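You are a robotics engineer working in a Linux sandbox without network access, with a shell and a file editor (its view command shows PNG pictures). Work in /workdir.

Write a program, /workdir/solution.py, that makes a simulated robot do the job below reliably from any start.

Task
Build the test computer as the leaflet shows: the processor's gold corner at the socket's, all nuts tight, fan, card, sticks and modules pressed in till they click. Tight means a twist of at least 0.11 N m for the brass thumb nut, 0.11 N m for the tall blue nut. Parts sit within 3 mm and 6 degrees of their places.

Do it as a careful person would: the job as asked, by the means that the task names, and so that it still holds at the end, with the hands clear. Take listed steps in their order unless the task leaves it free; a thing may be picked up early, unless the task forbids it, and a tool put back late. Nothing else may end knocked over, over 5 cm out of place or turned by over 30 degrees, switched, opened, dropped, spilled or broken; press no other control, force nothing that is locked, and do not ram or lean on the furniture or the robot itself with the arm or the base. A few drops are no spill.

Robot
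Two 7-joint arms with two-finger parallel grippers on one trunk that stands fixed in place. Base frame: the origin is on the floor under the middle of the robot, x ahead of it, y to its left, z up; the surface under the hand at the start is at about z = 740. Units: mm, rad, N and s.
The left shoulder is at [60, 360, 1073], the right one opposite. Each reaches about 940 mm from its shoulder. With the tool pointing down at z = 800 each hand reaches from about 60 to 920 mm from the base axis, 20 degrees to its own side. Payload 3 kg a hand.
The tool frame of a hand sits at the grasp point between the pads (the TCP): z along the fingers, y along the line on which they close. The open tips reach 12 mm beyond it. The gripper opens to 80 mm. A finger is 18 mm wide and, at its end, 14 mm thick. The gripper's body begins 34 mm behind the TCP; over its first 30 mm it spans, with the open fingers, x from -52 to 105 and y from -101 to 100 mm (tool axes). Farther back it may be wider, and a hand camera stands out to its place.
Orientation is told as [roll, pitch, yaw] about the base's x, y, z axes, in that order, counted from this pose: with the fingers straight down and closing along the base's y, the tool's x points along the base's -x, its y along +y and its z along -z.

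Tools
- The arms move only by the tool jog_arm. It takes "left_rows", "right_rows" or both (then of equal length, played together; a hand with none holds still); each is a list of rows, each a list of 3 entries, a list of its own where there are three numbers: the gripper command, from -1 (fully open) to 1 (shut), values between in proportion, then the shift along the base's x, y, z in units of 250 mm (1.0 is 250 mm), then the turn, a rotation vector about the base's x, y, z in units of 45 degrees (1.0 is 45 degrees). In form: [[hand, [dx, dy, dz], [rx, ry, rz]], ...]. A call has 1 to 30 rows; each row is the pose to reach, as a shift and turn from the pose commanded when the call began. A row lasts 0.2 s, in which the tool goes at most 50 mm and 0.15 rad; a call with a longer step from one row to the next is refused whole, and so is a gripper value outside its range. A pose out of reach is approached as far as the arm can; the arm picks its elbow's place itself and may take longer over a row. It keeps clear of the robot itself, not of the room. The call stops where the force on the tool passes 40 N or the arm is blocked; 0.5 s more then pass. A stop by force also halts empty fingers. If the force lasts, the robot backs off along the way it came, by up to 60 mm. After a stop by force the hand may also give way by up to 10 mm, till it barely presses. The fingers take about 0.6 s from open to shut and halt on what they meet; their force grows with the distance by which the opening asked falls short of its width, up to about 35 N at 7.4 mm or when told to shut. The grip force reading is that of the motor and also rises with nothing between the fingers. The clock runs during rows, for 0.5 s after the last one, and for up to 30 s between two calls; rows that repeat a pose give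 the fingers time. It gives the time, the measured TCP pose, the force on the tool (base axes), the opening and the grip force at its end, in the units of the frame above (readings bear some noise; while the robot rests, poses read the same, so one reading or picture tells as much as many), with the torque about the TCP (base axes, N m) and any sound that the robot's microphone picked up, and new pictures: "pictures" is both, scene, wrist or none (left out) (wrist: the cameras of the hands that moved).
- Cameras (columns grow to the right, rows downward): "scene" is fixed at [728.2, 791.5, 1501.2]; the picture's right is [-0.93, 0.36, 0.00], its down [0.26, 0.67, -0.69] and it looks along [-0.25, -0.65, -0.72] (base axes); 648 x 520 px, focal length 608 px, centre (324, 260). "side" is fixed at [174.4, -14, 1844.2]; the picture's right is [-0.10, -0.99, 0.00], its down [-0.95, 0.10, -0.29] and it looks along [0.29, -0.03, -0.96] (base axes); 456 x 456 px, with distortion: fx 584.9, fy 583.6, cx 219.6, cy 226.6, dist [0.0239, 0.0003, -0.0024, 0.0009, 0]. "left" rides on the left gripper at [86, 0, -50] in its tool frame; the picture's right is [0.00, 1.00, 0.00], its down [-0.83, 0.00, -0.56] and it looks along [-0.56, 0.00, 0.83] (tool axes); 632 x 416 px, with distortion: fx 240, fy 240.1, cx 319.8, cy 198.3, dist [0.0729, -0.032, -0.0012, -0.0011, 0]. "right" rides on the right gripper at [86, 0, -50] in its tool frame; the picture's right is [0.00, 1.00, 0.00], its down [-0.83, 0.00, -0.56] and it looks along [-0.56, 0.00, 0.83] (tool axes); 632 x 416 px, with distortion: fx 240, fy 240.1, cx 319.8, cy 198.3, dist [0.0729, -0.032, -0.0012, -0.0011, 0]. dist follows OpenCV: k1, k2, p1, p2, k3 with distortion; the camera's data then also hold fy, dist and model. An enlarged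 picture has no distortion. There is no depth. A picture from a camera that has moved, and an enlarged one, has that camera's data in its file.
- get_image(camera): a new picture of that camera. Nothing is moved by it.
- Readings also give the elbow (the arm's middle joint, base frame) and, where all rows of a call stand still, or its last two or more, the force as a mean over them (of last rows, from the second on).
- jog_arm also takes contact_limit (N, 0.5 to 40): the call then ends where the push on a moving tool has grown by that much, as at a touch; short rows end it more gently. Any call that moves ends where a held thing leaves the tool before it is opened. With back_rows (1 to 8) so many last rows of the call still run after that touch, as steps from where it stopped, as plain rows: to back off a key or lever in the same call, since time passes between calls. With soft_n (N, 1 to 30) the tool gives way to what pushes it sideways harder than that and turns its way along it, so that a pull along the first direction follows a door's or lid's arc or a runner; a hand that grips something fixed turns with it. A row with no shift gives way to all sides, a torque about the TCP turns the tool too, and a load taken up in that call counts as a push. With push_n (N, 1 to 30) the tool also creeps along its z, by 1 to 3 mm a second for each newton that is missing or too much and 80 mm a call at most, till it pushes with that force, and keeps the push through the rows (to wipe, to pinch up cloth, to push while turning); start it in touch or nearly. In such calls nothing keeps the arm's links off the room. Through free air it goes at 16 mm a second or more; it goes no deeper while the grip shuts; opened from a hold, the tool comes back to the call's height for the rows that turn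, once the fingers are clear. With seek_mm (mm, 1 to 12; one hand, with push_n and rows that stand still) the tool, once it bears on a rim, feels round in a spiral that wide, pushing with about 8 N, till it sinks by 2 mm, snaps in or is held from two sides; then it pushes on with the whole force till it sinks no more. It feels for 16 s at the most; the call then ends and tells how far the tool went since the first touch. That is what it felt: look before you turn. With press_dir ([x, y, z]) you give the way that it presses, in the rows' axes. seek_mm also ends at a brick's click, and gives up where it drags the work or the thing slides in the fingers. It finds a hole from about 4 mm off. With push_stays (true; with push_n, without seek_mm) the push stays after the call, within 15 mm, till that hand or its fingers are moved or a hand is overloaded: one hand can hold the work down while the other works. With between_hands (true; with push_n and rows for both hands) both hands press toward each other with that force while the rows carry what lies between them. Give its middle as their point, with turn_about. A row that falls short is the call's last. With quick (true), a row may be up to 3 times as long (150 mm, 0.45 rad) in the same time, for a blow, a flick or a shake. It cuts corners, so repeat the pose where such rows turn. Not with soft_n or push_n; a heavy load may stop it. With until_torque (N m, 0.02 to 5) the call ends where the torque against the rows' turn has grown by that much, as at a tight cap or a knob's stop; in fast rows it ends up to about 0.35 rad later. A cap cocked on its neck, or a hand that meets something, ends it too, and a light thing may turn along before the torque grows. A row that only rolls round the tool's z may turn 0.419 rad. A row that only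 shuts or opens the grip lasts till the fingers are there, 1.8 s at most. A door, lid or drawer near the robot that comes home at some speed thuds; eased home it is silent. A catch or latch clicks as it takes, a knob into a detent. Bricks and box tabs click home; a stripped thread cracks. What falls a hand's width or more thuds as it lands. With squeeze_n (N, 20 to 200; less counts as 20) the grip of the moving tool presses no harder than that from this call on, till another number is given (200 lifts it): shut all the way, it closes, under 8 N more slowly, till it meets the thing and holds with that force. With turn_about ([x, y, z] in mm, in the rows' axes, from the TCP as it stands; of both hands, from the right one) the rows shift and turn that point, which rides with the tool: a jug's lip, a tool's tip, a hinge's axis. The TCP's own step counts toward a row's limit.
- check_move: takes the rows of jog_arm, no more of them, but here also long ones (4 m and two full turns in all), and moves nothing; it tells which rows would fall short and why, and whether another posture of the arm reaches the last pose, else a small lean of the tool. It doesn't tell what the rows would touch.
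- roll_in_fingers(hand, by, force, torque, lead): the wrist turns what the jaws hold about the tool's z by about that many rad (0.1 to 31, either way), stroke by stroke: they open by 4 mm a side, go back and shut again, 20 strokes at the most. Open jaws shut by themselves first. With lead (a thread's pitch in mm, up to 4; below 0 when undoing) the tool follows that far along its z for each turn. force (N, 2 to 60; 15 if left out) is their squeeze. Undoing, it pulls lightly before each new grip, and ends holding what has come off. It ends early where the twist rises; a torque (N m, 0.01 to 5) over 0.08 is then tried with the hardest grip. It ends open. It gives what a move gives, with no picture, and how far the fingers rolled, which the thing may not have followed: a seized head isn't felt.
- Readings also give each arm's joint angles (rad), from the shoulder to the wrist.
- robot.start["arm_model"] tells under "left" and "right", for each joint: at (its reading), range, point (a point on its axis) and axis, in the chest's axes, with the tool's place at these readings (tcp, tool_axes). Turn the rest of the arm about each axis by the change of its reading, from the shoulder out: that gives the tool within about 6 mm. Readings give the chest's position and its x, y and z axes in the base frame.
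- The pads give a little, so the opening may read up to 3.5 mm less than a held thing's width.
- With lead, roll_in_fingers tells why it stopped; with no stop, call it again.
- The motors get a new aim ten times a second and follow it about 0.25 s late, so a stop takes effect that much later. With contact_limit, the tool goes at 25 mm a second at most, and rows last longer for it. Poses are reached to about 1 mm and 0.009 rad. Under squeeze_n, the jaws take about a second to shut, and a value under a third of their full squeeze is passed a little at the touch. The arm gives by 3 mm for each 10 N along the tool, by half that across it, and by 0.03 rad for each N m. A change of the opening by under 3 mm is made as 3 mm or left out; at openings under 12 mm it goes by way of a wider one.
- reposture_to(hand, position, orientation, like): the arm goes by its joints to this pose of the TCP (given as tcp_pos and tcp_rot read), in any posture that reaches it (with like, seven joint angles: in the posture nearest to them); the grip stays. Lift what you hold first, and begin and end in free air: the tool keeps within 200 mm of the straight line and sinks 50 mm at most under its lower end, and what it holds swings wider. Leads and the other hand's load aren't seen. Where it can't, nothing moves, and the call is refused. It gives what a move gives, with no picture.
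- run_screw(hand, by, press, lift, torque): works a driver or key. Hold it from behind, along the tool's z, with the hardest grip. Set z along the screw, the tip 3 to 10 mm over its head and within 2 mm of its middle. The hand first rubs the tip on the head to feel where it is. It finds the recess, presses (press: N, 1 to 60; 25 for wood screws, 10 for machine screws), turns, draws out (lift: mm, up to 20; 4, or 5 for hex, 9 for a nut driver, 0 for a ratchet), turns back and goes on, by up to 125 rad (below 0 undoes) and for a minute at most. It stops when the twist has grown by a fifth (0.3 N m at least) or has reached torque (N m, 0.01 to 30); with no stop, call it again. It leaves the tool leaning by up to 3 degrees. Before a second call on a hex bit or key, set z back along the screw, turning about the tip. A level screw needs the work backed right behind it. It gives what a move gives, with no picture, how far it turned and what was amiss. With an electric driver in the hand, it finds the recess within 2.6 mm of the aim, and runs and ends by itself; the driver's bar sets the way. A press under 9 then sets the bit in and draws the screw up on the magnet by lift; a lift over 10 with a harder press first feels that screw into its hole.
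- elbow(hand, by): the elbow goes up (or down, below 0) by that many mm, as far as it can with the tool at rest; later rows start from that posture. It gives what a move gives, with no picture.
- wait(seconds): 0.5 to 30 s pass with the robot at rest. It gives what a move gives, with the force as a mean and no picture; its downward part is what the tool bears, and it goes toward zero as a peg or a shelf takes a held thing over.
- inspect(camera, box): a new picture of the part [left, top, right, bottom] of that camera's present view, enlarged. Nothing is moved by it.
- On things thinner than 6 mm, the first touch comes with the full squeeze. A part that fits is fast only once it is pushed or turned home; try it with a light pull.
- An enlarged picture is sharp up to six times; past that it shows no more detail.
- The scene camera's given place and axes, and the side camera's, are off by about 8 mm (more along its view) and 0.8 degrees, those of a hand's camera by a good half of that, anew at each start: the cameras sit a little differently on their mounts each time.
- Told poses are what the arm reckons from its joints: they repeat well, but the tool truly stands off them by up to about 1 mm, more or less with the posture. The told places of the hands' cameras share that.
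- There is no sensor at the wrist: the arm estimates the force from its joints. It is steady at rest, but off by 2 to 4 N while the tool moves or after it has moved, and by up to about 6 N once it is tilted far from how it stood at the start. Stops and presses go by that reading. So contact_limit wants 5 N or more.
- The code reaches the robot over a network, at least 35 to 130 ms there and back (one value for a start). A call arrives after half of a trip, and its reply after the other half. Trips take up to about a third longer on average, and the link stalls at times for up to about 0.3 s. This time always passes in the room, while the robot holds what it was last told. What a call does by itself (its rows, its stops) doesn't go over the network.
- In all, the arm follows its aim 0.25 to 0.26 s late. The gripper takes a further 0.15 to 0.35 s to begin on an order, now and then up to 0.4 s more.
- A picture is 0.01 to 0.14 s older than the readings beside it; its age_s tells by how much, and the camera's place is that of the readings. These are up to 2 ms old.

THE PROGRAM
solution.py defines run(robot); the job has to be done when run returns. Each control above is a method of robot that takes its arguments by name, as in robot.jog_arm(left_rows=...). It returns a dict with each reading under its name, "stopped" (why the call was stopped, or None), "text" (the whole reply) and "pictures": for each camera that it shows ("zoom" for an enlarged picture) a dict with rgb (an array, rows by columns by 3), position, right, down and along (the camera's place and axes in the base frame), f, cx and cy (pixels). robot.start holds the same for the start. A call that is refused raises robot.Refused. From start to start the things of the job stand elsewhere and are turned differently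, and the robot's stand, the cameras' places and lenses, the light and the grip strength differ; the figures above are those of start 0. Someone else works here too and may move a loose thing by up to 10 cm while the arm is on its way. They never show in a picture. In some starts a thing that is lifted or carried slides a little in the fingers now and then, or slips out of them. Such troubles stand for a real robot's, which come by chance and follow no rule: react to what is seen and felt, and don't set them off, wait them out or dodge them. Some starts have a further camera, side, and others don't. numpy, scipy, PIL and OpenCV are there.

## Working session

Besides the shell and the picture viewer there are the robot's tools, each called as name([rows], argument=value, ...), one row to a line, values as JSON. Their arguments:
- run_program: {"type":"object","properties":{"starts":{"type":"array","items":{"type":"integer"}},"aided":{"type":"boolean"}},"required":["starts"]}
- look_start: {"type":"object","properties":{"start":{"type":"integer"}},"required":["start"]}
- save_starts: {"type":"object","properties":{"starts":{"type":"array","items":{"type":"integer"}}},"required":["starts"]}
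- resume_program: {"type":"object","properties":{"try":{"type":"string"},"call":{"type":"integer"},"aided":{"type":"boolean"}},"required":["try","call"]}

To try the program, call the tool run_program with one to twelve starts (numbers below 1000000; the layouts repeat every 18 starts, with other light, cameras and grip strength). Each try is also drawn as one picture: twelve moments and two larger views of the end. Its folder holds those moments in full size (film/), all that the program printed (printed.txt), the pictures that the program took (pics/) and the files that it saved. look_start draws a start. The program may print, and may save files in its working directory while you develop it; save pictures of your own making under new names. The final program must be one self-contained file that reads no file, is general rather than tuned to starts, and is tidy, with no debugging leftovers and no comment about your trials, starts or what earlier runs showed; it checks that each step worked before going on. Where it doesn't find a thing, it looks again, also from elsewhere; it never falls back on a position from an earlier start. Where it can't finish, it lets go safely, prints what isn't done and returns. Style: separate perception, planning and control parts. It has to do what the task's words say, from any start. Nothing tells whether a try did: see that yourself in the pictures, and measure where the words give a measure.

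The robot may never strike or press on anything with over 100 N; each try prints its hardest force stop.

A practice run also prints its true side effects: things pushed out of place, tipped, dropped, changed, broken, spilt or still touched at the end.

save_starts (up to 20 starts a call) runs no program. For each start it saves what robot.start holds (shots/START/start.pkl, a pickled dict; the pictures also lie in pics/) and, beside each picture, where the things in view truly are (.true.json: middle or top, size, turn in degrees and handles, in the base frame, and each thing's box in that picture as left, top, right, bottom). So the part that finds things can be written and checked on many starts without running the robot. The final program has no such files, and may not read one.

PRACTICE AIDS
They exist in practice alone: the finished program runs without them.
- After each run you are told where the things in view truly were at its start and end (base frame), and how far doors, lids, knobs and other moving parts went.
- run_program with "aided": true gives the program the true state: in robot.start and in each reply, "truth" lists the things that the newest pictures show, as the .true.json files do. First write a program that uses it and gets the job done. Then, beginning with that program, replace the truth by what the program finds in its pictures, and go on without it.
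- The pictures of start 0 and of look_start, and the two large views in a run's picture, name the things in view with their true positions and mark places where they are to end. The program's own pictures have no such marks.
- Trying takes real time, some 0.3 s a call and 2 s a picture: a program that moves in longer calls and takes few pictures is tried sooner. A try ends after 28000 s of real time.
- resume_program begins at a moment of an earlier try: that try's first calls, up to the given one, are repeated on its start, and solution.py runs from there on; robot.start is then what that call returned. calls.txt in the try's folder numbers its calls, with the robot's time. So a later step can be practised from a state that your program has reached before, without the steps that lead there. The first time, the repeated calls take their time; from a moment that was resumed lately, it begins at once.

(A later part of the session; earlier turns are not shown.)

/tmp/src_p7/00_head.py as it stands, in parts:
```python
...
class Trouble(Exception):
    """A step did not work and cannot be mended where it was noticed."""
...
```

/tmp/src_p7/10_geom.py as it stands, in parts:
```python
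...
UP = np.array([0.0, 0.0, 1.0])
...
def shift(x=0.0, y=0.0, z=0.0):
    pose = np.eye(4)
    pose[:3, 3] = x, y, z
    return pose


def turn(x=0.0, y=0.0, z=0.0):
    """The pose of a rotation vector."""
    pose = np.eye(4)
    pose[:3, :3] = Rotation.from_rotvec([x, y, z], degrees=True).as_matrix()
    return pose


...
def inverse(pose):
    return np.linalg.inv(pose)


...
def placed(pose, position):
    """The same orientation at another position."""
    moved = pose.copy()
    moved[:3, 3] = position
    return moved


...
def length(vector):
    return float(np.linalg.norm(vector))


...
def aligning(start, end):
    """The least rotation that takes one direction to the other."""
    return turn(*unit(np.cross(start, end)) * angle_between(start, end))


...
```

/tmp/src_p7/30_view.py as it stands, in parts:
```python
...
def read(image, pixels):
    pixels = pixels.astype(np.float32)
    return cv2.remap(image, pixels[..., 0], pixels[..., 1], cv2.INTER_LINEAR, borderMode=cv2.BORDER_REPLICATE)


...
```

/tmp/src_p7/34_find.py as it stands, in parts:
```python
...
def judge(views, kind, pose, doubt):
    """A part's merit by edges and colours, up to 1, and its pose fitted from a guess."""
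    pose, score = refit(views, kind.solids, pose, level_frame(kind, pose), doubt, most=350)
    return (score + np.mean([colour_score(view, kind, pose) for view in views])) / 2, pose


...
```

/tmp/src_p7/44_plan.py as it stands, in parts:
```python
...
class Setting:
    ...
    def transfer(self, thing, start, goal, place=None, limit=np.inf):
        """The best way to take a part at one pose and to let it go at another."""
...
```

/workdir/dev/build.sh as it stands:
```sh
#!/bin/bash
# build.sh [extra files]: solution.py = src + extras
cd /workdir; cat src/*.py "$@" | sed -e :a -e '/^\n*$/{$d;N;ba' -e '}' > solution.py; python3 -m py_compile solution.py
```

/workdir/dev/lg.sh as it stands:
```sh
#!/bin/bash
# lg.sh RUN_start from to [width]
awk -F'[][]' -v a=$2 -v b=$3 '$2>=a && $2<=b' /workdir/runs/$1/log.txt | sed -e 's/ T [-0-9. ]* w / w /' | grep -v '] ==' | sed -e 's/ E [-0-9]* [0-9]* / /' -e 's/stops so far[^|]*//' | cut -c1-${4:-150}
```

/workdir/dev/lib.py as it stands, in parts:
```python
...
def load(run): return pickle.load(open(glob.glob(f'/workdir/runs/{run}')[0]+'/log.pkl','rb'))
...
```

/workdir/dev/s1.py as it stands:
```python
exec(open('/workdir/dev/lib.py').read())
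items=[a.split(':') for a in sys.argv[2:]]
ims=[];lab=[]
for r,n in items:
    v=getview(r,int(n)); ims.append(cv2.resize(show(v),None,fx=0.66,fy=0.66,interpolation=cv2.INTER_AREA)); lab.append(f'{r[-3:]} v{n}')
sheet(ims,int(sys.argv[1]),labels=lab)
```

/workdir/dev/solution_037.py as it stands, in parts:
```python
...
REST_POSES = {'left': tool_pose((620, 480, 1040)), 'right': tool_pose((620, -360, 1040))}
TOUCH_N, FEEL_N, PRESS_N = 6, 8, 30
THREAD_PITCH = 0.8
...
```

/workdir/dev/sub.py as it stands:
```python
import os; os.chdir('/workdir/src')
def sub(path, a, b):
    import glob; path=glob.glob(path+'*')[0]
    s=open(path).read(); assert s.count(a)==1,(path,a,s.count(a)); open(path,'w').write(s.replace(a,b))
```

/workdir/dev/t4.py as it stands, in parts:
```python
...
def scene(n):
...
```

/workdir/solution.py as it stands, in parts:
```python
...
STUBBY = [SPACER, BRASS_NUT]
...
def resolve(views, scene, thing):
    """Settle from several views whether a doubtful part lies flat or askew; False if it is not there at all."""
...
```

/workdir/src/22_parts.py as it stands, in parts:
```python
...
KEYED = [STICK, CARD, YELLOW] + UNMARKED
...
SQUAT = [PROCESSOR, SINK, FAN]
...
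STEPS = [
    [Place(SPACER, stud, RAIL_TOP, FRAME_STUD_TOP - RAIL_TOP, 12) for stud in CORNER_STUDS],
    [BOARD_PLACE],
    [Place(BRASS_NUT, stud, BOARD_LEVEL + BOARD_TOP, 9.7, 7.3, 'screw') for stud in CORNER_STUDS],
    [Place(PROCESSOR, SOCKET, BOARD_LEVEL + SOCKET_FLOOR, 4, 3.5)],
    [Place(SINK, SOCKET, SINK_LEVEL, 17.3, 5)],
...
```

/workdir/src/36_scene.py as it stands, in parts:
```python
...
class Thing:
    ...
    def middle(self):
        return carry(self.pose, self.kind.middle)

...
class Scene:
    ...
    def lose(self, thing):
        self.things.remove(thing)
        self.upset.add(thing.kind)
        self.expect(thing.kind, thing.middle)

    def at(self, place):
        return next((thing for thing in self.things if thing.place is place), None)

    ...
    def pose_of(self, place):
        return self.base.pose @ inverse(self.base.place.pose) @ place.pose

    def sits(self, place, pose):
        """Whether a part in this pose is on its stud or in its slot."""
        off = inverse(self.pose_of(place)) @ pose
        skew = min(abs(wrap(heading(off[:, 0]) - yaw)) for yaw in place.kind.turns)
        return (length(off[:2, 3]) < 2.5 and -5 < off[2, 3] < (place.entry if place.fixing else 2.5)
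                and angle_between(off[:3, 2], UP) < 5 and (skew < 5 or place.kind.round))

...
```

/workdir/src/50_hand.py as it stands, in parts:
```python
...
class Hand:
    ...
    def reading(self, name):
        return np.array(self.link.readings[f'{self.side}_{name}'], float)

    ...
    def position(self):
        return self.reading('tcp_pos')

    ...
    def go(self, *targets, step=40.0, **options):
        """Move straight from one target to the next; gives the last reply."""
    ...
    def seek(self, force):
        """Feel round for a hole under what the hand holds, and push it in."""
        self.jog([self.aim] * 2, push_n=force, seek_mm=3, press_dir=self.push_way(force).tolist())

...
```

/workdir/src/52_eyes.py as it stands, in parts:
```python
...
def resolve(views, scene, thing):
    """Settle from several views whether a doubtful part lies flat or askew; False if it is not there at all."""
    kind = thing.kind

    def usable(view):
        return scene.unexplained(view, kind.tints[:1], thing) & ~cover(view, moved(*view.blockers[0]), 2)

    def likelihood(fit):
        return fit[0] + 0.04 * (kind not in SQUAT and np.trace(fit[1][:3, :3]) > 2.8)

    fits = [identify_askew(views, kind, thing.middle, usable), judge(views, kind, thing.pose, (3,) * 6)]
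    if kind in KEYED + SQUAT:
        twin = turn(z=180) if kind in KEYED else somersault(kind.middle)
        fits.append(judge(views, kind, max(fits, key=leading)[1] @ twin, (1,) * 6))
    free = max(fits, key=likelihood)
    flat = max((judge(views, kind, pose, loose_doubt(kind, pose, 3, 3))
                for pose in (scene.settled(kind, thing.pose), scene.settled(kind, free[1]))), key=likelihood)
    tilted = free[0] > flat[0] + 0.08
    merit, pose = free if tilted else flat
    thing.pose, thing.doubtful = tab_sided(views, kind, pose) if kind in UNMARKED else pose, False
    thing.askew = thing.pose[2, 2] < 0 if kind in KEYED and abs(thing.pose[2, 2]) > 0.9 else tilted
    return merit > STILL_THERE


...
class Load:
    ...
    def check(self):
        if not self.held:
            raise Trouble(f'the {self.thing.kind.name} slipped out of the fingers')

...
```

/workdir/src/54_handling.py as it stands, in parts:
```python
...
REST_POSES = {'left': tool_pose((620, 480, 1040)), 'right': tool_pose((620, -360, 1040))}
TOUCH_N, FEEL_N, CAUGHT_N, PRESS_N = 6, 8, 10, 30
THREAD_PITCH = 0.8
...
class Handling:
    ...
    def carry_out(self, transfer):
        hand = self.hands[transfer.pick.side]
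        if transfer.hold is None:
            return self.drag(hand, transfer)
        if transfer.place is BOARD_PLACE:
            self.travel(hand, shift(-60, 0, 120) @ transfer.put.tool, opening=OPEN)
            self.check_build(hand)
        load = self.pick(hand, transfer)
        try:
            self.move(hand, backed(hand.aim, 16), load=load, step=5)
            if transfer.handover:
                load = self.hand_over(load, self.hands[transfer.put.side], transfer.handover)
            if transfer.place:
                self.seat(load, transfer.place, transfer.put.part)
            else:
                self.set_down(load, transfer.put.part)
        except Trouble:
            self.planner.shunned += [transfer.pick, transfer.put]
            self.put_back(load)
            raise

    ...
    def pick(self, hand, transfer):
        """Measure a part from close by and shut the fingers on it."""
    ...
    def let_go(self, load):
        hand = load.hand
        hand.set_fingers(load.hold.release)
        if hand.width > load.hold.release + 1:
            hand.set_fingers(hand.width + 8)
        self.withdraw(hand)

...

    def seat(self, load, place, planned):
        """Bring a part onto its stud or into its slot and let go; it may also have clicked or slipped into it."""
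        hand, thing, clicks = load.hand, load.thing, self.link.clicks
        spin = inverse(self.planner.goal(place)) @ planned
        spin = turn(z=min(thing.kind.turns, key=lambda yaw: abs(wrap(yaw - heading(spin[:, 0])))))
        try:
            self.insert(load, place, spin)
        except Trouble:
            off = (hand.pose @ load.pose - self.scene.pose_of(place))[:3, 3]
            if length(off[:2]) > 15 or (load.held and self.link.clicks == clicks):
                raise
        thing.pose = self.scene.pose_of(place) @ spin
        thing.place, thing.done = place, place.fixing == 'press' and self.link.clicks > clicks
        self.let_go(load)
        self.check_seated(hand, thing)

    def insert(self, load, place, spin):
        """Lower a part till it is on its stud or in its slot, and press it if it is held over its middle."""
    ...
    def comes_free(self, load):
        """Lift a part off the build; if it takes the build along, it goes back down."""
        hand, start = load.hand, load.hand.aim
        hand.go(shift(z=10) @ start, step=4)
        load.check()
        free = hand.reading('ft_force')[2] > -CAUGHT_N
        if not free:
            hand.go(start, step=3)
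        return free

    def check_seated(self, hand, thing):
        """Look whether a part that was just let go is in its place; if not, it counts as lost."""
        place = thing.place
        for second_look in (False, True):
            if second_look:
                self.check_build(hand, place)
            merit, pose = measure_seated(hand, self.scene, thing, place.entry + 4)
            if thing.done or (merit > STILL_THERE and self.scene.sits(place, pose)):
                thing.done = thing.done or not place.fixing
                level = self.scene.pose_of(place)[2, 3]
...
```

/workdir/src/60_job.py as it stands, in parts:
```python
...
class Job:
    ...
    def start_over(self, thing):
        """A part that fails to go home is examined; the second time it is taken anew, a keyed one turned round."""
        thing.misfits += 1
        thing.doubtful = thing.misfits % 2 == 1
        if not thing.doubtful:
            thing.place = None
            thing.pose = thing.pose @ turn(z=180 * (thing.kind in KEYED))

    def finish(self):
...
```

```bash
cd /workdir; cat > /tmp/e2.py <<'EOF'
exec(open('/workdir/dev/sub.py').read())
sub('52','''    if kind in KEYED + SQUAT:
        twin =''','''    fits += [judge(views, kind, shift(z=place.entry / 2) @ scene.pose_of(place), (5, 5, 5, 8, 8, 8))
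             for place in scene.places_near(thing)]
    if kind in KEYED + SQUAT:
        twin =''')
sub('36','''    def sits(self, place, pose):''','''    def places_near(self, thing):
        """The empty places of a part's kind that lie about where the part is."""
        return [place for places in STEPS for place in places if place.kind is thing.kind and not self.at(place)
                and length(self.pose_of(place)[:2, 3] - thing.middle[:2]) < thing.kind.radius]

    def sits(self, place, pose):''')
sub('54','''        load = self.pick(hand, transfer)
        try:
''','''        load = self.pick(hand, transfer)
        if self.scene.places_near(load.thing) and not self.comes_free(load):
            self.let_go(load)
            self.scene.lose(load.thing)
            raise Trouble(f'the {load.thing.kind.name} is caught in the build')
        try:
''')
EOF
python3 /tmp/e2.py; ls runs/038_start238/states | tr '\n' ' '; echo '{"try":"038_start238","call":741}' > dev/cfg.json; dev/build.sh dev/hook.py; python3 dev/lint.py | head
```

```text
0069.pkl 0089.pkl 0109.pkl 0129.pkl 0149.pkl 0173.pkl 0186.pkl 0191.pkl 0202.pkl 0222.pkl 0257.pkl 0278.pkl 0318.pkl 0338.pkl 0365.pkl 0385.pkl 0413.pkl 0434.pkl 0454.pkl 0474.pkl 0506.pkl 0528.pkl 0558.pkl 0580.pkl 0602.pkl 0613.pkl 0633.pkl 0644.pkl 0655.pkl 0660.pkl 0669.pkl 0685.pkl 0724.pkl 0741.pkl 0764.pkl 0791.pkl 0819.pkl 0857.pkl 0873.pkl 0883.pkl 0913.pkl 0940.pkl 0978.pkl 0994.pkl 1004.pkl 1032.pkl 1059.pkl 1097.pkl 1113.pkl 1123.pkl LONG 3001 139 def tl(T): return f'({T[0,3]:.0f},{T[1,3]:.0f},{T[2,3]:.0f} 
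LONG 3011 155 extra=[l for l in r['text'].split('\n') if l.strip() and 'jo
LONG 3014 414 for u,w in(('the force on the tool changed by as much as was
LONG 3016 369 print(f'[{_N[1]}]',side[0],'' if rows else control,f'{len(ro
LONG 3026 288 d.update(png=cv2.imencode('.jpg',p['rgb'],[1,97,cv2.IMWRITE_
LONG 3031 266 def _state(sc): return dict(tray=sc.tray,leaflet=_G['leaflet
LONG 3035 132 t=Thing(next(k for k in KINDS if k.name==n),pose); t.place=N
LONG 3046 143 _wrap(Scene,'__init__',lambda r,b,s,tray,lf:(_G.update(scene
LONG 3048 186 _wrap(_g,'identify',lambda r,b,v,kind,*a:dbg('id',f'v{_N[0]}
LONG 3051 183 _wrap(_g,'find_again',lambda r,b,h,sc,t:dbg('again',f'v{_N[0
```

```bash
cd /workdir; cat dev/cfg.json; grep -c "places_near" solution.py; grep -c "give_in" solution.py; ls runs | tail -3
```

```text
{"try":"038_start238","call":741}
3
2
038_start236
038_start237
038_start238
```

resume_program(try="038_start238", call=741)

```text
start 238: the program ran to its end; ended at 2261 s after 419 calls; force stops 0; side effects: none; picture: runs/039_start238/film.png
truly, at the start (base frame, mm): small mainboard middle [658.0, 381.0, 772.0], turned 160.0 degrees; orange board spacer middle [674.0, 184.0, 747.0], turned 101.0 degrees; orange board spacer middle [560.0, 169.0, 747.0], turned 20.0 degrees; orange board spacer middle [482.0, 265.0, 747.0], turned -75.0 degrees; orange board spacer middle [807.0, 385.0, 747.0], turned -117.0 degrees; small processor middle [623.0, -160.0, 757.0], turned -90.0 degrees; heat sink middle [513.0, -330.0, 755.0], turned 109.0 degrees; brass thumb nut middle [601.0, 200.0, 747.0], turned -174.0 degrees; brass thumb nut middle [511.0, 39.0, 747.0], turned -104.0 degrees; brass thumb nut middle [499.0, 175.0, 747.0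], turned -56.0 degrees; brass thumb nut middle [560.0, 98.0, 747.0], turned -101.0 degrees; tall blue nut middle [466.0, 41.0, 749.0], turned 121.0 degrees; tall blue nut middle [524.0, -103.0, 749.0], turned -9.0 degrees; white sink fan middle [622.0, -226.0, 752.0], turned -98.0 degrees; blue memory stick middle [767.0, -285.0, 762.0], turned -90.0 degrees; blue memory stick middle [725.0, -285.0, 762.0], turned -90.0 degrees
truly, at the end (base frame, mm): small mainboard middle [676.0, 35.0, 797.0], turned -90.0 degrees; orange board spacer middle [751.0, 131.0, 775.0], turned 177.0 degrees; orange board spacer middle [600.0, -62.0, 775.0], turned -68.0 degrees; orange board spacer middle [600.0, 130.0, 775.0], turned -94.0 degrees; orange board spacer middle [753.0, -61.0, 775.0], turned -132.0 degrees; small processor middle [676.0, 17.0, 790.0], turned -90.0 degrees; heat sink middle [676.0, 17.0, 808.0], turned 90.0 degrees; brass thumb nut middle [751.0, 131.0, 791.0], turned 156.0 degrees; brass thumb nut middle [753.0, -61.0, 791.0], turned 116.0 degrees; brass thumb nut middle [599.0, 130.0, 791.0], turned -85.0 degrees; brass thumb nut middle [601.0, -62.0, 791.0], turned 127.0 degrees; tall blue nut middle [677.0, -33.0, 817.0], turned 63.0 degrees; tall blue nut middle [676.0, 67.0, 817.0], turned 30.0 degrees; white sink fan middle [676.0, 17.0, 827.0], turned 0.0 degrees; blue memory stick middle [630.0, 17.0, 803.0], turned -90.0 degrees; blue memory stick middle [722.0, 17.0, 803.0], turned -90.0 degrees
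Trouble: the left hand did not arrive: out of reach.
Trouble: the fingers met something at the network card.
Trouble: no network card can be brought to its place.
Trouble: the fingers met something at the network card.
Trouble: the fingers met something at the network card.
Trouble: no network card can be brought to its place.
Trouble: the fingers met something at the network card.
Trouble: no network card can be brought to its place.
Trouble: no network card is to be seen.
Trouble: no network card is to be seen.
Trouble: no network card is to be seen.
Trouble: the fingers met something at the network card.
Stopped the network card does not get to its place
```

```bash
cd /workdir; dev/lg.sh 039_start238 0 110 200
```

```text
[0] tray [ 685.13 -244.65 740. 0. 0. 0.02] leaflet [-1.24 -0.35 0. 0. 0. 0.02]
[1] l  14r g80  > 677.2 104.6 969.8 | -0.1 22.1 -0.1 | F 0 -3 2 w 80.0 
[5] l  11r g80  > 674.5 100.6 970.3 | -0.1 22.3 -70.3 | F -0 -2 1 w 80.0 
[8] id v4 network card 0.39 [669. 101.8 784.4] yaw -2 tilt 0
[10] l  21r g80  > 675.0 108.8 969.8 | 0.0 22.2 70.0 | F 1 -1 1 w 80.0 
[14] l  22r g80  > 670.6 129.0 932.3 | 0.2 5.7 -75.0 | F 2 -1 3 w 80.0 
[17] l  11r g80  > 650.1 102.8 932.1 | -0.1 6.1 0.1 | F 2 -1 -0 w 80.0 
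[20] l  10r g80  > 620.3 480.0 1040.5 | 0.0 0.0 0.1 | F 3 -1 2 w 80.0 
[21] r  12r g80  > 670.6 77.0 932.1 | 0.2 5.9 75.1 | F 1 0 0 w 80.0 
[23] askew v10 network card 0.31 [ 687.9 104.2 815.5 -132.3 -2.7 119. ]
[23] resolve network card True flat [671.4 104.3 819.1] tilt 7 true []
[23] TRANSFER network card left 4.2 (669,103,838 y-0 p-2) -> (675,106,839 y-0 p4) PLACE [ 0. 0. 50.]
[24] r  12r g80  > 619.6 -359.3 1040.3 | 0.4 0.0 -0.1 | F -0 2 0 w 80.0 
[25] l  11r g38  > 669.8 103.8 902.4 | 3.5 -2.0 -0.3 | F 1 -1 2 w 38.2 
[27] again v11 network card True 0.49 d [-0.4 -0. 0. ] [ 0. 0. -0.1]
[28] l  3r g22  > 668.5 102.1 863.5 | 3.4 -2.0 -0.4 | F 2 -1 1 w 22.2 
[29] l  8r g22 contact=10 > 669.2 103.3 838.2 | 3.3 -2.0 -0.4 | F 2 -2 1 w 22.2 
[30] l  3r g0  > 669.0 103.5 838.0 | 2.8 -2.1 -0.3 | F 1 -1 3 w 13.7 
[32] sight v12 network card 0.63 [-1.4 0.1 0.6 0.1 1. -0. ]
[33] l  3r g0  > 668.2 103.2 841.8 | 2.7 -2.0 -0.1 | F 3 -5 -10 w 13.7 
[34] l  4r g0  > 667.5 101.6 857.4 | 2.6 -1.9 -0.2 | F 5 -4 -12 w 13.7 
[35] l  3r g0  > 675.5 107.2 882.0 | 2.3 3.8 -0.3 | F 0 0 -14 w 14.4 
[36] l  1r g0  > 668.9 103.4 879.0 | 2.9 -1.7 -0.4 | F 2 -1 -14 w 14.4 
[38] sight v13 network card 0.34 [ 0. -0. -0. -0. -0. -0.]
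[39] l  2r g0  > 670.7 106.1 865.6 | 1.1 -2.2 0.3 | F -1 7 -4 w 13.7 
[40] l  1r g0  > 669.9 103.0 859.6 | 2.9 -2.3 0.1 | F 2 5 -4 w 13.7 
[41] l  9r g0 contact=6 > 670.3 102.9 857.2 | 2.1 -2.6 0.4 | F 2 -1 2 w 13.7 row 5: TOUCH
[41] height network card 19.2 xy [ 1.8 -1.4]
[42] l  2r g0 push_n=8 seek_mm=3 > 671.8 102.8 835.5 | 1.5 -1.1 0.0 | F 2 0 3 w 13.7 the left went: [1.7, -0.8, -11.3] | row 2: SANK/HELD
[42] height network card -2.6 xy [ 1.9 -2.1]
[43] l  3r g22  > 671.7 102.5 835.4 | 2.0 -1.1 0.0 | F 2 -0 2 w 21.4 
[44] l  6r g22  > 671.7 102.2 900.9 | 2.0 -1.1 0.0 | F 3 -2 2 w 21.4 
[46] again v14 network card False 0.18 d [0. 0. 0.] [0. 0. 0.]
[46] TROUBLE the left hand did not arrive: out of reach
[47] l  4r g80  > 676.5 102.7 969.2 | 0.2 21.9 -0.2 | F 1 -1 2 w 79.6 
[50] id v16 network card 0.37 [676.8 80.8 784.4] yaw 0 tilt 0
[52] l  11r g80  > 674.0 99.7 969.5 | 0.1 22.2 -70.5 | F 1 -0 2 w 79.6 
[55] id v19 network card 0.25 [672.8 101.7 784.4] yaw 1 tilt 0
[57] l  21r g80  > 674.6 107.1 969.7 | 0.4 21.9 70.4 | F 1 -1 3 w 79.6 
[60] id v22 network card 0.26 [673.1 86.3 784.4] yaw 0 tilt 0
[62] l  22r g80  > 667.0 118.3 932.5 | 0.1 5.9 -75.0 | F 4 -2 2 w 79.6 
[65] l  11r g80  > 646.9 92.4 933.1 | 0.2 5.9 0.2 | F 3 0 2 w 79.6 
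[68] l  11r g80  > 620.1 479.0 1040.4 | 0.1 0.3 0.2 | F 2 1 2 w 79.6 
[69] r  12r g80  > 667.2 66.6 933.5 | 0.2 6.2 75.1 | F -1 0 1 w 80.0 
[71] askew v26 network card 0.44 [ 688.9 92.3 795.6 -119. -16.3 120. ]
[71] resolve network card True ASKEW [657.8 91.9 795.8] tilt 90 true []
[71] TRANSFER network card left 11.0 (654,85,842 y-89 p-19) -> (675,106,839 y-180 p-0) PLACE HANDOVER [-46.5 -5. 35.6]
[72] r  12r g80  > 619.3 -360.4 1040.0 | 0.4 0.0 0.1 | F 0 0 1 w 80.0 
[73] l  14r g77  > 653.9 84.0 906.7 | -0.2 -19.1 -89.3 | F 0 2 2 w 79.6 
[74] l  3r g61  > 654.0 84.2 867.3 | -0.2 -19.0 -89.5 | F 1 -1 2 w 61.6 
[75] l  8r g61 contact=10 > 654.5 84.0 854.0 | -0.1 -19.1 -89.4 | F 1 -2 4 w 61.6 row 6: TOUCH
[75] TROUBLE the fingers met something at the network card
[76] l  5r g61 contact=15 > 653.4 84.3 898.3 | -0.2 -19.1 -89.4 | F 3 -2 1 w 61.6 
[77] l  5r g80  > 651.2 118.2 935.9 | -0.1 5.9 -74.8 | F 2 -1 1 w 79.6 
[80] l  11r g80  > 631.0 92.3 935.8 | -0.2 5.9 0.2 | F 1 -1 1 w 79.6 
[83] l  11r g80  > 619.5 479.8 1039.7 | -0.3 0.1 -0.1 | F 1 -1 1 w 79.6 
[84] r  12r g80  > 651.3 66.8 936.3 | 0.4 5.9 75.1 | F -1 0 0 w 80.0 
[86] askew v29 network card 0.54 [ 673.7 105.1 783.4 -0.2 37. -175.7]
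[86] resolve network card True flat [673.8 92.6 811.9] tilt 24 true []
[86] TROUBLE no network card can be brought to its place
[87] r  12r g80  > 619.7 -359.1 1039.8 | 0.1 0.0 0.3 | F -0 0 1 w 80.0 
[88] l  10r g80  > 677.1 92.2 969.7 | -0.1 22.0 0.1 | F 1 -1 2 w 79.6 
[91] id v31 network card 0.38 [677.7 80.5 784.4] yaw 1 tilt 0
[93] l  11r g80  > 675.0 89.2 969.4 | -0.1 21.8 -70.1 | F 2 0 0 w 79.6 
[96] id v34 network card 0.26 [673.1 101.8 784.4] yaw 0 tilt 0
[98] l  21r g80  > 674.6 96.2 969.6 | 0.1 22.3 70.1 | F 2 -2 2 w 79.6 
[101] id v37 network card 0.31 [673.7 88.3 784.4] yaw 0 tilt 0
[103] l  22r g80  > 667.6 119.9 932.8 | 0.2 5.9 -75.2 | F 1 -0 2 w 79.6 
[106] l  11r g80  > 647.4 93.9 932.6 | 0.1 6.0 -0.1 | F 2 0 3 w 79.6 
[109] l  3r g80  > 599.4 99.7 1008.6 | -0.4 0.0 0.0 | F 3 -3 3 w 79.6 
[110] l reposture_to  positio=[600.0, 100.0, 1010.0] orienta=[0.0, 0.0, 0.0] like=[0.44875891906090887, 0.21254387825298532, 6.592505074102771e-06, 1.9547410084946018, 2.3054798246765654e-05, 0.974349
```

```bash
cd /workdir; python3 dev/s1.py 3 039_start238:8 039_start238:10 039_start238:13 039_start238:24 039_start238:25 039_start238:26
```

```text
(no output)
```

View /workdir/v/a.png

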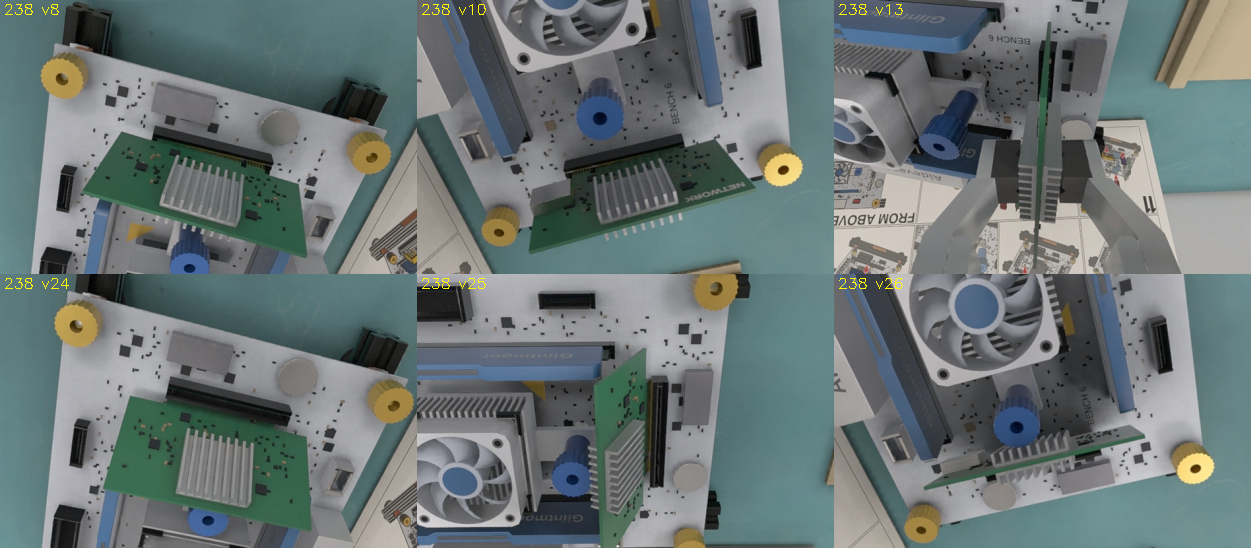

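```bash
cd /workdir; cat > /tmp/e3.py <<'EOF'
exec(open('/workdir/dev/sub.py').read())
sub('54','''        if self.scene.places_near(load.thing) and not self.comes_free(load):
            self.let_go(load)
            self.scene.lose(load.thing)
            raise Trouble(f'the {load.thing.kind.name} is caught in the build')
''','''        places = self.scene.places_near(load.thing)
        if places and not self.comes_free(load):
            return self.seat(self.straighten, load, places[0], load.origin)
''')
sub('54','''                self.seat(load, transfer.place, transfer.put.part)''','''                self.seat(self.insert, load, transfer.place, transfer.put.part)''')
sub('54','''    def seat(self, load, place, planned):
        """Bring a part onto its stud or into its slot and let go; it may also have clicked or slipped into it."""''',
'''    def seat(self, bring_in, load, place, planned):
        """Get a part onto its stud or into its slot and let go; it may also have clicked or slipped into it."""''')
sub('54','''            self.insert(load, place, spin)
''','''            bring_in(load, place, spin)
''')
sub('54','''        hand, start = load.hand, load.hand.aim
        hand.go(shift(z=10) @ start, step=4)
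        load.check()
        free = hand.reading('ft_force')[2] > -CAUGHT_N
''','''        hand, start = load.hand, load.hand.aim
        hand.go(shift(z=9) @ start, step=3)
        free = hand.position[2] > start[2, 3] + 6.5 or hand.reading('ft_force')[2] > -4
''')
sub('54','''            hand.go(start, step=3)
        return free
''','''            hand.go(start, step=3)
        return free

    def straighten(self, load, place, spin):
        """Set a part upright that is stuck askew in its place, and press it if it has to click."""
        hand, clicks, goal = load.hand, self.link.clicks, self.scene.pose_of(place) @ spin
        if place.fixing == 'press' and length((load.origin - goal)[:2, 3]) < 4 and load.origin[2, 2] > 0.96:
            upright = placed(aligning(load.origin[:3, 2], UP) @ load.origin, goal[:3, 3])
            hand.go(upright @ inverse(load.pose), step=1.5)
            if self.link.clicks == clicks:
                hand.seek(PRESS_N)
''')
sub('54','TOUCH_N, FEEL_N, CAUGHT_N, PRESS_N = 6, 8, 10, 30','TOUCH_N, FEEL_N, PRESS_N = 6, 8, 30')
sub('60','''        thing.doubtful = thing.misfits % 2 == 1
        if not thing.doubtful:
            thing.place = None
            thing.pose = thing.pose @ turn(z=180 * (thing.kind in KEYED))
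''','''        thing.place, thing.doubtful = None, thing.misfits % 2 == 1
        if thing.kind in KEYED and not thing.doubtful:
            thing.pose = thing.pose @ turn(z=180)
''')
EOF
python3 /tmp/e3.py; grep -n "def aligning" -A8 src/10_geom.py; grep -n "def placed" -A6 src/10_geom.py; grep -n "def way" -A14 src/40_arm.py; dev/build.sh dev/hook.py
```

```text
77:def aligning(start, end):
78-    """The least rotation that takes one direction to the other."""
79-    return turn(*unit(np.cross(start, end)) * angle_between(start, end))
80-
81-
82-class Solid:
83-    """A convex prism. Without height it is a mark on a surface.
84-
85-    tint names its colour; show tells which edges a camera may rely on:
36:def placed(pose, position):
37-    """The same orientation at another position."""
38-    moved = pose.copy()
39-    moved[:3, 3] = position
40-    return moved
41-
42-
116:    def way(self, start, end, step=40.0, twist=7.0):
117-        """Poses from start to end, in a straight line and turning the way that the wrist can."""
118-        (yaw, lean), (last_yaw, last_lean) = self.yaw_and_lean(start), self.yaw_and_lean(end)
119-        travel = end[:3, 3] - start[:3, 3]
120-        swing = np.hypot(last_yaw - yaw, length(last_lean - lean))
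121-        count = max(1, int(np.ceil(max(length(travel) / step, swing / twist))))
122-        return [shift(*(start[:3, 3] + share * travel)) @ turn(*(lean + share * (last_lean - lean)))
123-                @ turn(z=yaw + share * (last_yaw - yaw)) @ DOWNWARD for share in np.arange(1, count + 1) / count]
124-
125-
```

resume_program(try="038_start238", call=741)

```text
start 238: the program ran to its end; ended at 1649 s after 120 calls; force stops 0; side effects: none; picture: runs/040_start238/film.png
truly, at the start (base frame, mm): small mainboard middle [658.0, 381.0, 772.0], turned 160.0 degrees; orange board spacer middle [674.0, 184.0, 747.0], turned 101.0 degrees; orange board spacer middle [560.0, 169.0, 747.0], turned 20.0 degrees; orange board spacer middle [482.0, 265.0, 747.0], turned -75.0 degrees; orange board spacer middle [807.0, 385.0, 747.0], turned -117.0 degrees; small processor middle [623.0, -160.0, 757.0], turned -90.0 degrees; heat sink middle [513.0, -330.0, 755.0], turned 109.0 degrees; brass thumb nut middle [601.0, 200.0, 747.0], turned -174.0 degrees; brass thumb nut middle [511.0, 39.0, 747.0], turned -104.0 degrees; brass thumb nut middle [499.0, 175.0, 747.0], turned -56.0 degrees; brass thumb nut middle [560.0, 98.0, 747.0], turned -101.0 degrees; tall blue nut middle [466.0, 41.0, 749.0], turned 121.0 degrees; tall blue nut middle [524.0, -103.0, 749.0], turned -9.0 degrees; white sink fan middle [622.0, -226.0, 752.0], turned -98.0 degrees; blue memory stick middle [767.0, -285.0, 762.0], turned -90.0 degrees; blue memory stick middle [725.0, -285.0, 762.0], turned -90.0 degrees
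truly, at the end (base frame, mm): small mainboard middle [674.0, 33.0, 797.0], turned -90.0 degrees; orange board spacer middle [597.0, -63.0, 775.0], turned -69.0 degrees; orange board spacer middle [750.0, -63.0, 775.0], turned -133.0 degrees; heat sink middle [674.0, 15.0, 808.0], turned 90.0 degrees; brass thumb nut middle [750.0, 129.0, 791.0], turned 155.0 degrees; brass thumb nut middle [750.0, -63.0, 791.0], turned 115.0 degrees; brass thumb nut middle [598.0, 129.0, 791.0], turned -85.0 degrees; brass thumb nut middle [598.0, -63.0, 791.0], turned 126.0 degrees; tall blue nut middle [674.0, -35.0, 817.0], turned 63.0 degrees; tall blue nut middle [674.0, 65.0, 817.0], turned 29.0 degrees; white sink fan middle [674.0, 15.0, 827.0], turned 0.0 degrees; blue memory stick middle [628.0, 15.0, 803.0], turned -90.0 degrees; blue memory stick middle [720.0, 15.0, 803.0], turned -90.0 degrees; green network card middle [674.0, 109.0, 817.0], turned -90.0 degrees; yellow power module middle [604.0, -11.0, 805.0], turned 91.0 degrees; purple storage module middle [604.0, 63.0, 809.0], turned -90.0 degrees
```

```bash
cd /workdir; dev/lg.sh 040_start238 23 60 200; cat runs/040_start238/printed.txt; cat dev/eA.py
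```

```text
[23] askew v10 network card 0.33 [687.8 103.7 816.2 1.3 -95.6 -1.7]
[23] resolve network card True flat [671.5 104.2 819.2] tilt 7 true []
[23] TRANSFER network card left 4.2 (669,103,838 y-0 p-2) -> (675,106,839 y-0 p4) PLACE [ 0. 0. 50.]
[24] r  12r g80  > 620.2 -359.1 1040.4 | 0.3 -0.3 -0.2 | F 0 1 1 w 80.0 
[25] l  11r g38  > 669.4 103.8 903.0 | 3.2 -2.1 -0.3 | F 2 -2 2 w 38.2 
[27] again v11 network card True 0.49 d [ 0.2 -0. 0. ] [-0. -0. 0.]
[28] l  3r g22  > 669.2 101.2 864.2 | 3.2 -2.1 -0.3 | F 2 -1 2 w 22.2 
[29] l  8r g22 contact=10 > 669.8 102.9 838.0 | 3.2 -2.0 -0.3 | F 1 0 2 w 22.2 
[30] l  3r g0  > 670.0 103.1 838.0 | 3.3 -2.0 -0.2 | F 2 1 1 w 13.7 
[32] sight v12 network card 0.61 [-0.6 0.1 0.9 -0.1 0.9 0. ]
[33] l  3r g0  > 668.6 102.8 841.4 | 3.0 -2.0 0.2 | F 3 -3 -10 w 13.7 
[34] l  2r g0  > 670.8 103.9 840.4 | 3.1 -1.8 -0.4 | F 1 0 -10 w 13.7 
[35] l  5r g0  > 676.0 106.7 842.7 | 0.1 3.9 -0.6 | F 2 1 4 w 13.7 
[36] l  2r g0 push_n=30 seek_mm=3 > 673.4 111.1 836.4 | -3.4 2.5 -0.2 | F 3 -1 2 w 13.7 the left went: [-2.6, 4.3, -4.5] | row 2: SANK/HELD
[37] l  3r g22  > 673.4 111.1 836.4 | -3.4 2.5 -0.2 | F 3 -1 3 w 21.4 
[38] l  6r g22  > 673.5 111.6 901.1 | -3.4 2.4 -0.2 | F 2 -2 1 w 21.4 
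[40] seated v13 network card 0.16 [ 0.5 0.5 0.2 1. -1.3 0.2]
[42] build v15 True 0.81 [673.56 33.88 782.57 0.04 0.09 0.02] d [-0.76 1.41]
[43] seated v16 network card 0.71 [ 0.4 -0.1 -1.5 -4. -0.9 0.1]
[44] l  13r g0  > 674.0 107.8 905.7 | -0.2 0.2 -90.3 | F 2 0 2 w 0.0 
[47] build v18 True 0.78 [674.3 34.3 782.57 0.04 0.09 0.05] d [0.74 0.42]
[48] l  3r g0  > 674.0 108.4 874.8 | -0.2 0.1 -90.0 | F 2 -2 4 w 0.0 
[49] l  6r g0 contact=6 > 675.3 108.3 861.5 | -0.2 0.1 -90.0 | F 2 0 4 w 0.0 row 6: TOUCH
[50] l  8r g0 push_n=30 > 676.6 108.6 859.4 | 0.8 0.0 -90.0 | F 5 1 29 w 0.0 heard: snap
[51] l  4r g0  > 674.7 108.0 864.8 | -0.2 0.1 -90.0 | F 1 -0 0 w 0.0 
[52] l  6r g40  > 674.4 108.7 930.0 | -0.2 0.1 -90.0 | F 3 -2 3 w 40.2 
[54] seated v19 network card 0.63 [-0.5 0.5 -5.8 0.2 0.5 -0.4]
[54] TRANSFER red module right 6.6 (616,-340,781 y4 p-8) -> (744,80,825 y0 p-8) PLACE [-0.2 0. 36.3]
[55] l  13r g40  > 619.9 479.9 1040.3 | 0.0 -0.1 0.3 | F 3 -3 2 w 40.2 
[56] r  5r g42  > 616.8 -340.0 847.2 | 0.3 -8.2 4.0 | F -1 1 2 w 42.1 
[58] again v20 red module True 0.72 d [-0.2 -0.6 0. ] [ 0. 0. -3.7]
[59] r  3r g26  > 616.7 -340.6 806.9 | 0.0 -8.0 -0.1 | F -1 0 1 w 26.1 
[60] r  8r g26 contact=10 > 616.5 -340.6 781.3 | 0.0 -8.0 -0.1 | F -1 1 1 w 26.1 
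# experiment: drop things; cfg "drop": kinds, "skip": step indices
for _i in sorted(_CFG.get('skip',[]),reverse=True): del STEPS[_i]
_DROP=list(_CFG.get('drop',[])); _seat=Handling.seat
def _dropping(self,load,place,planned):
    n=next((n for n in _DROP if load.thing.kind.name.startswith(n)),None)
    if n and (load.thing.kind.count==1 or len(self.scene.loose(load.thing.kind))==1+int(load.hand.position[0]*10)%2):
        _DROP.remove(n); h=load.hand; rg=np.random.default_rng(int(abs(h.position).sum()*1000))
        pts=np.vstack([body_skin()[::3],finger_skin(OPEN,40.0,0.0)[::3],carry(load.pose,load.thing.kind.skin)])
        stops=self.planner.setting(load.thing).passage(h.side,h.joints,h.aim,shift(z=place.entry+32)@planned@inverse(load.pose),pts,True).stops
        poses=[p for a,b in zip(stops,stops[1:]) for p in h.arm.way(a,b,40)]
        k=min(len(poses),int(rg.choice([0,0,1,2,3,4,4,5,5,7,7,8,10])))
        if k: h.jog(poses[:k])
        h.go(shift(*rg.normal(0,2,2))@h.aim)
        dbg('DROP',n,k,len(poses),h.position); h.set_fingers(min(80,load.hold.pinch.width+8)); h.go(shift(z=40)@h.aim); h.set_fingers(0); load.check()
    return _seat(self,load,place,planned)
Handling.seat=_dropping
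_take=Job.take_step
def _going_on(self,places):
    try: _take(self,places)
    except Trouble as e:
        dbg('GAVEUP',e); self.scene.leads.clear()
        if places[0].kind in(SPACER,BOARD): raise
Job.take_step=_going_on
MOST_TROUBLES=6; MOST_MOVES=22
```

```bash
cd /workdir; echo '{}' > dev/cfg.json; dev/build.sh; python3 dev/lint.py; dev/build.sh dev/hook.py; sed -i 's/def _dropping(self,load,place,planned)/def _dropping(self,bring,load,place,planned)/; s/return _seat(self,load,place,planned)/return _seat(self,bring,load,place,planned)/' dev/eA.py; df -h /workdir | tail -1
```

```text
UNUSED def run 2984
UNUSED arg edges_from eye
SIGNATURE .update 2043
/dev/vda        252G   13G   69G  15% /
```

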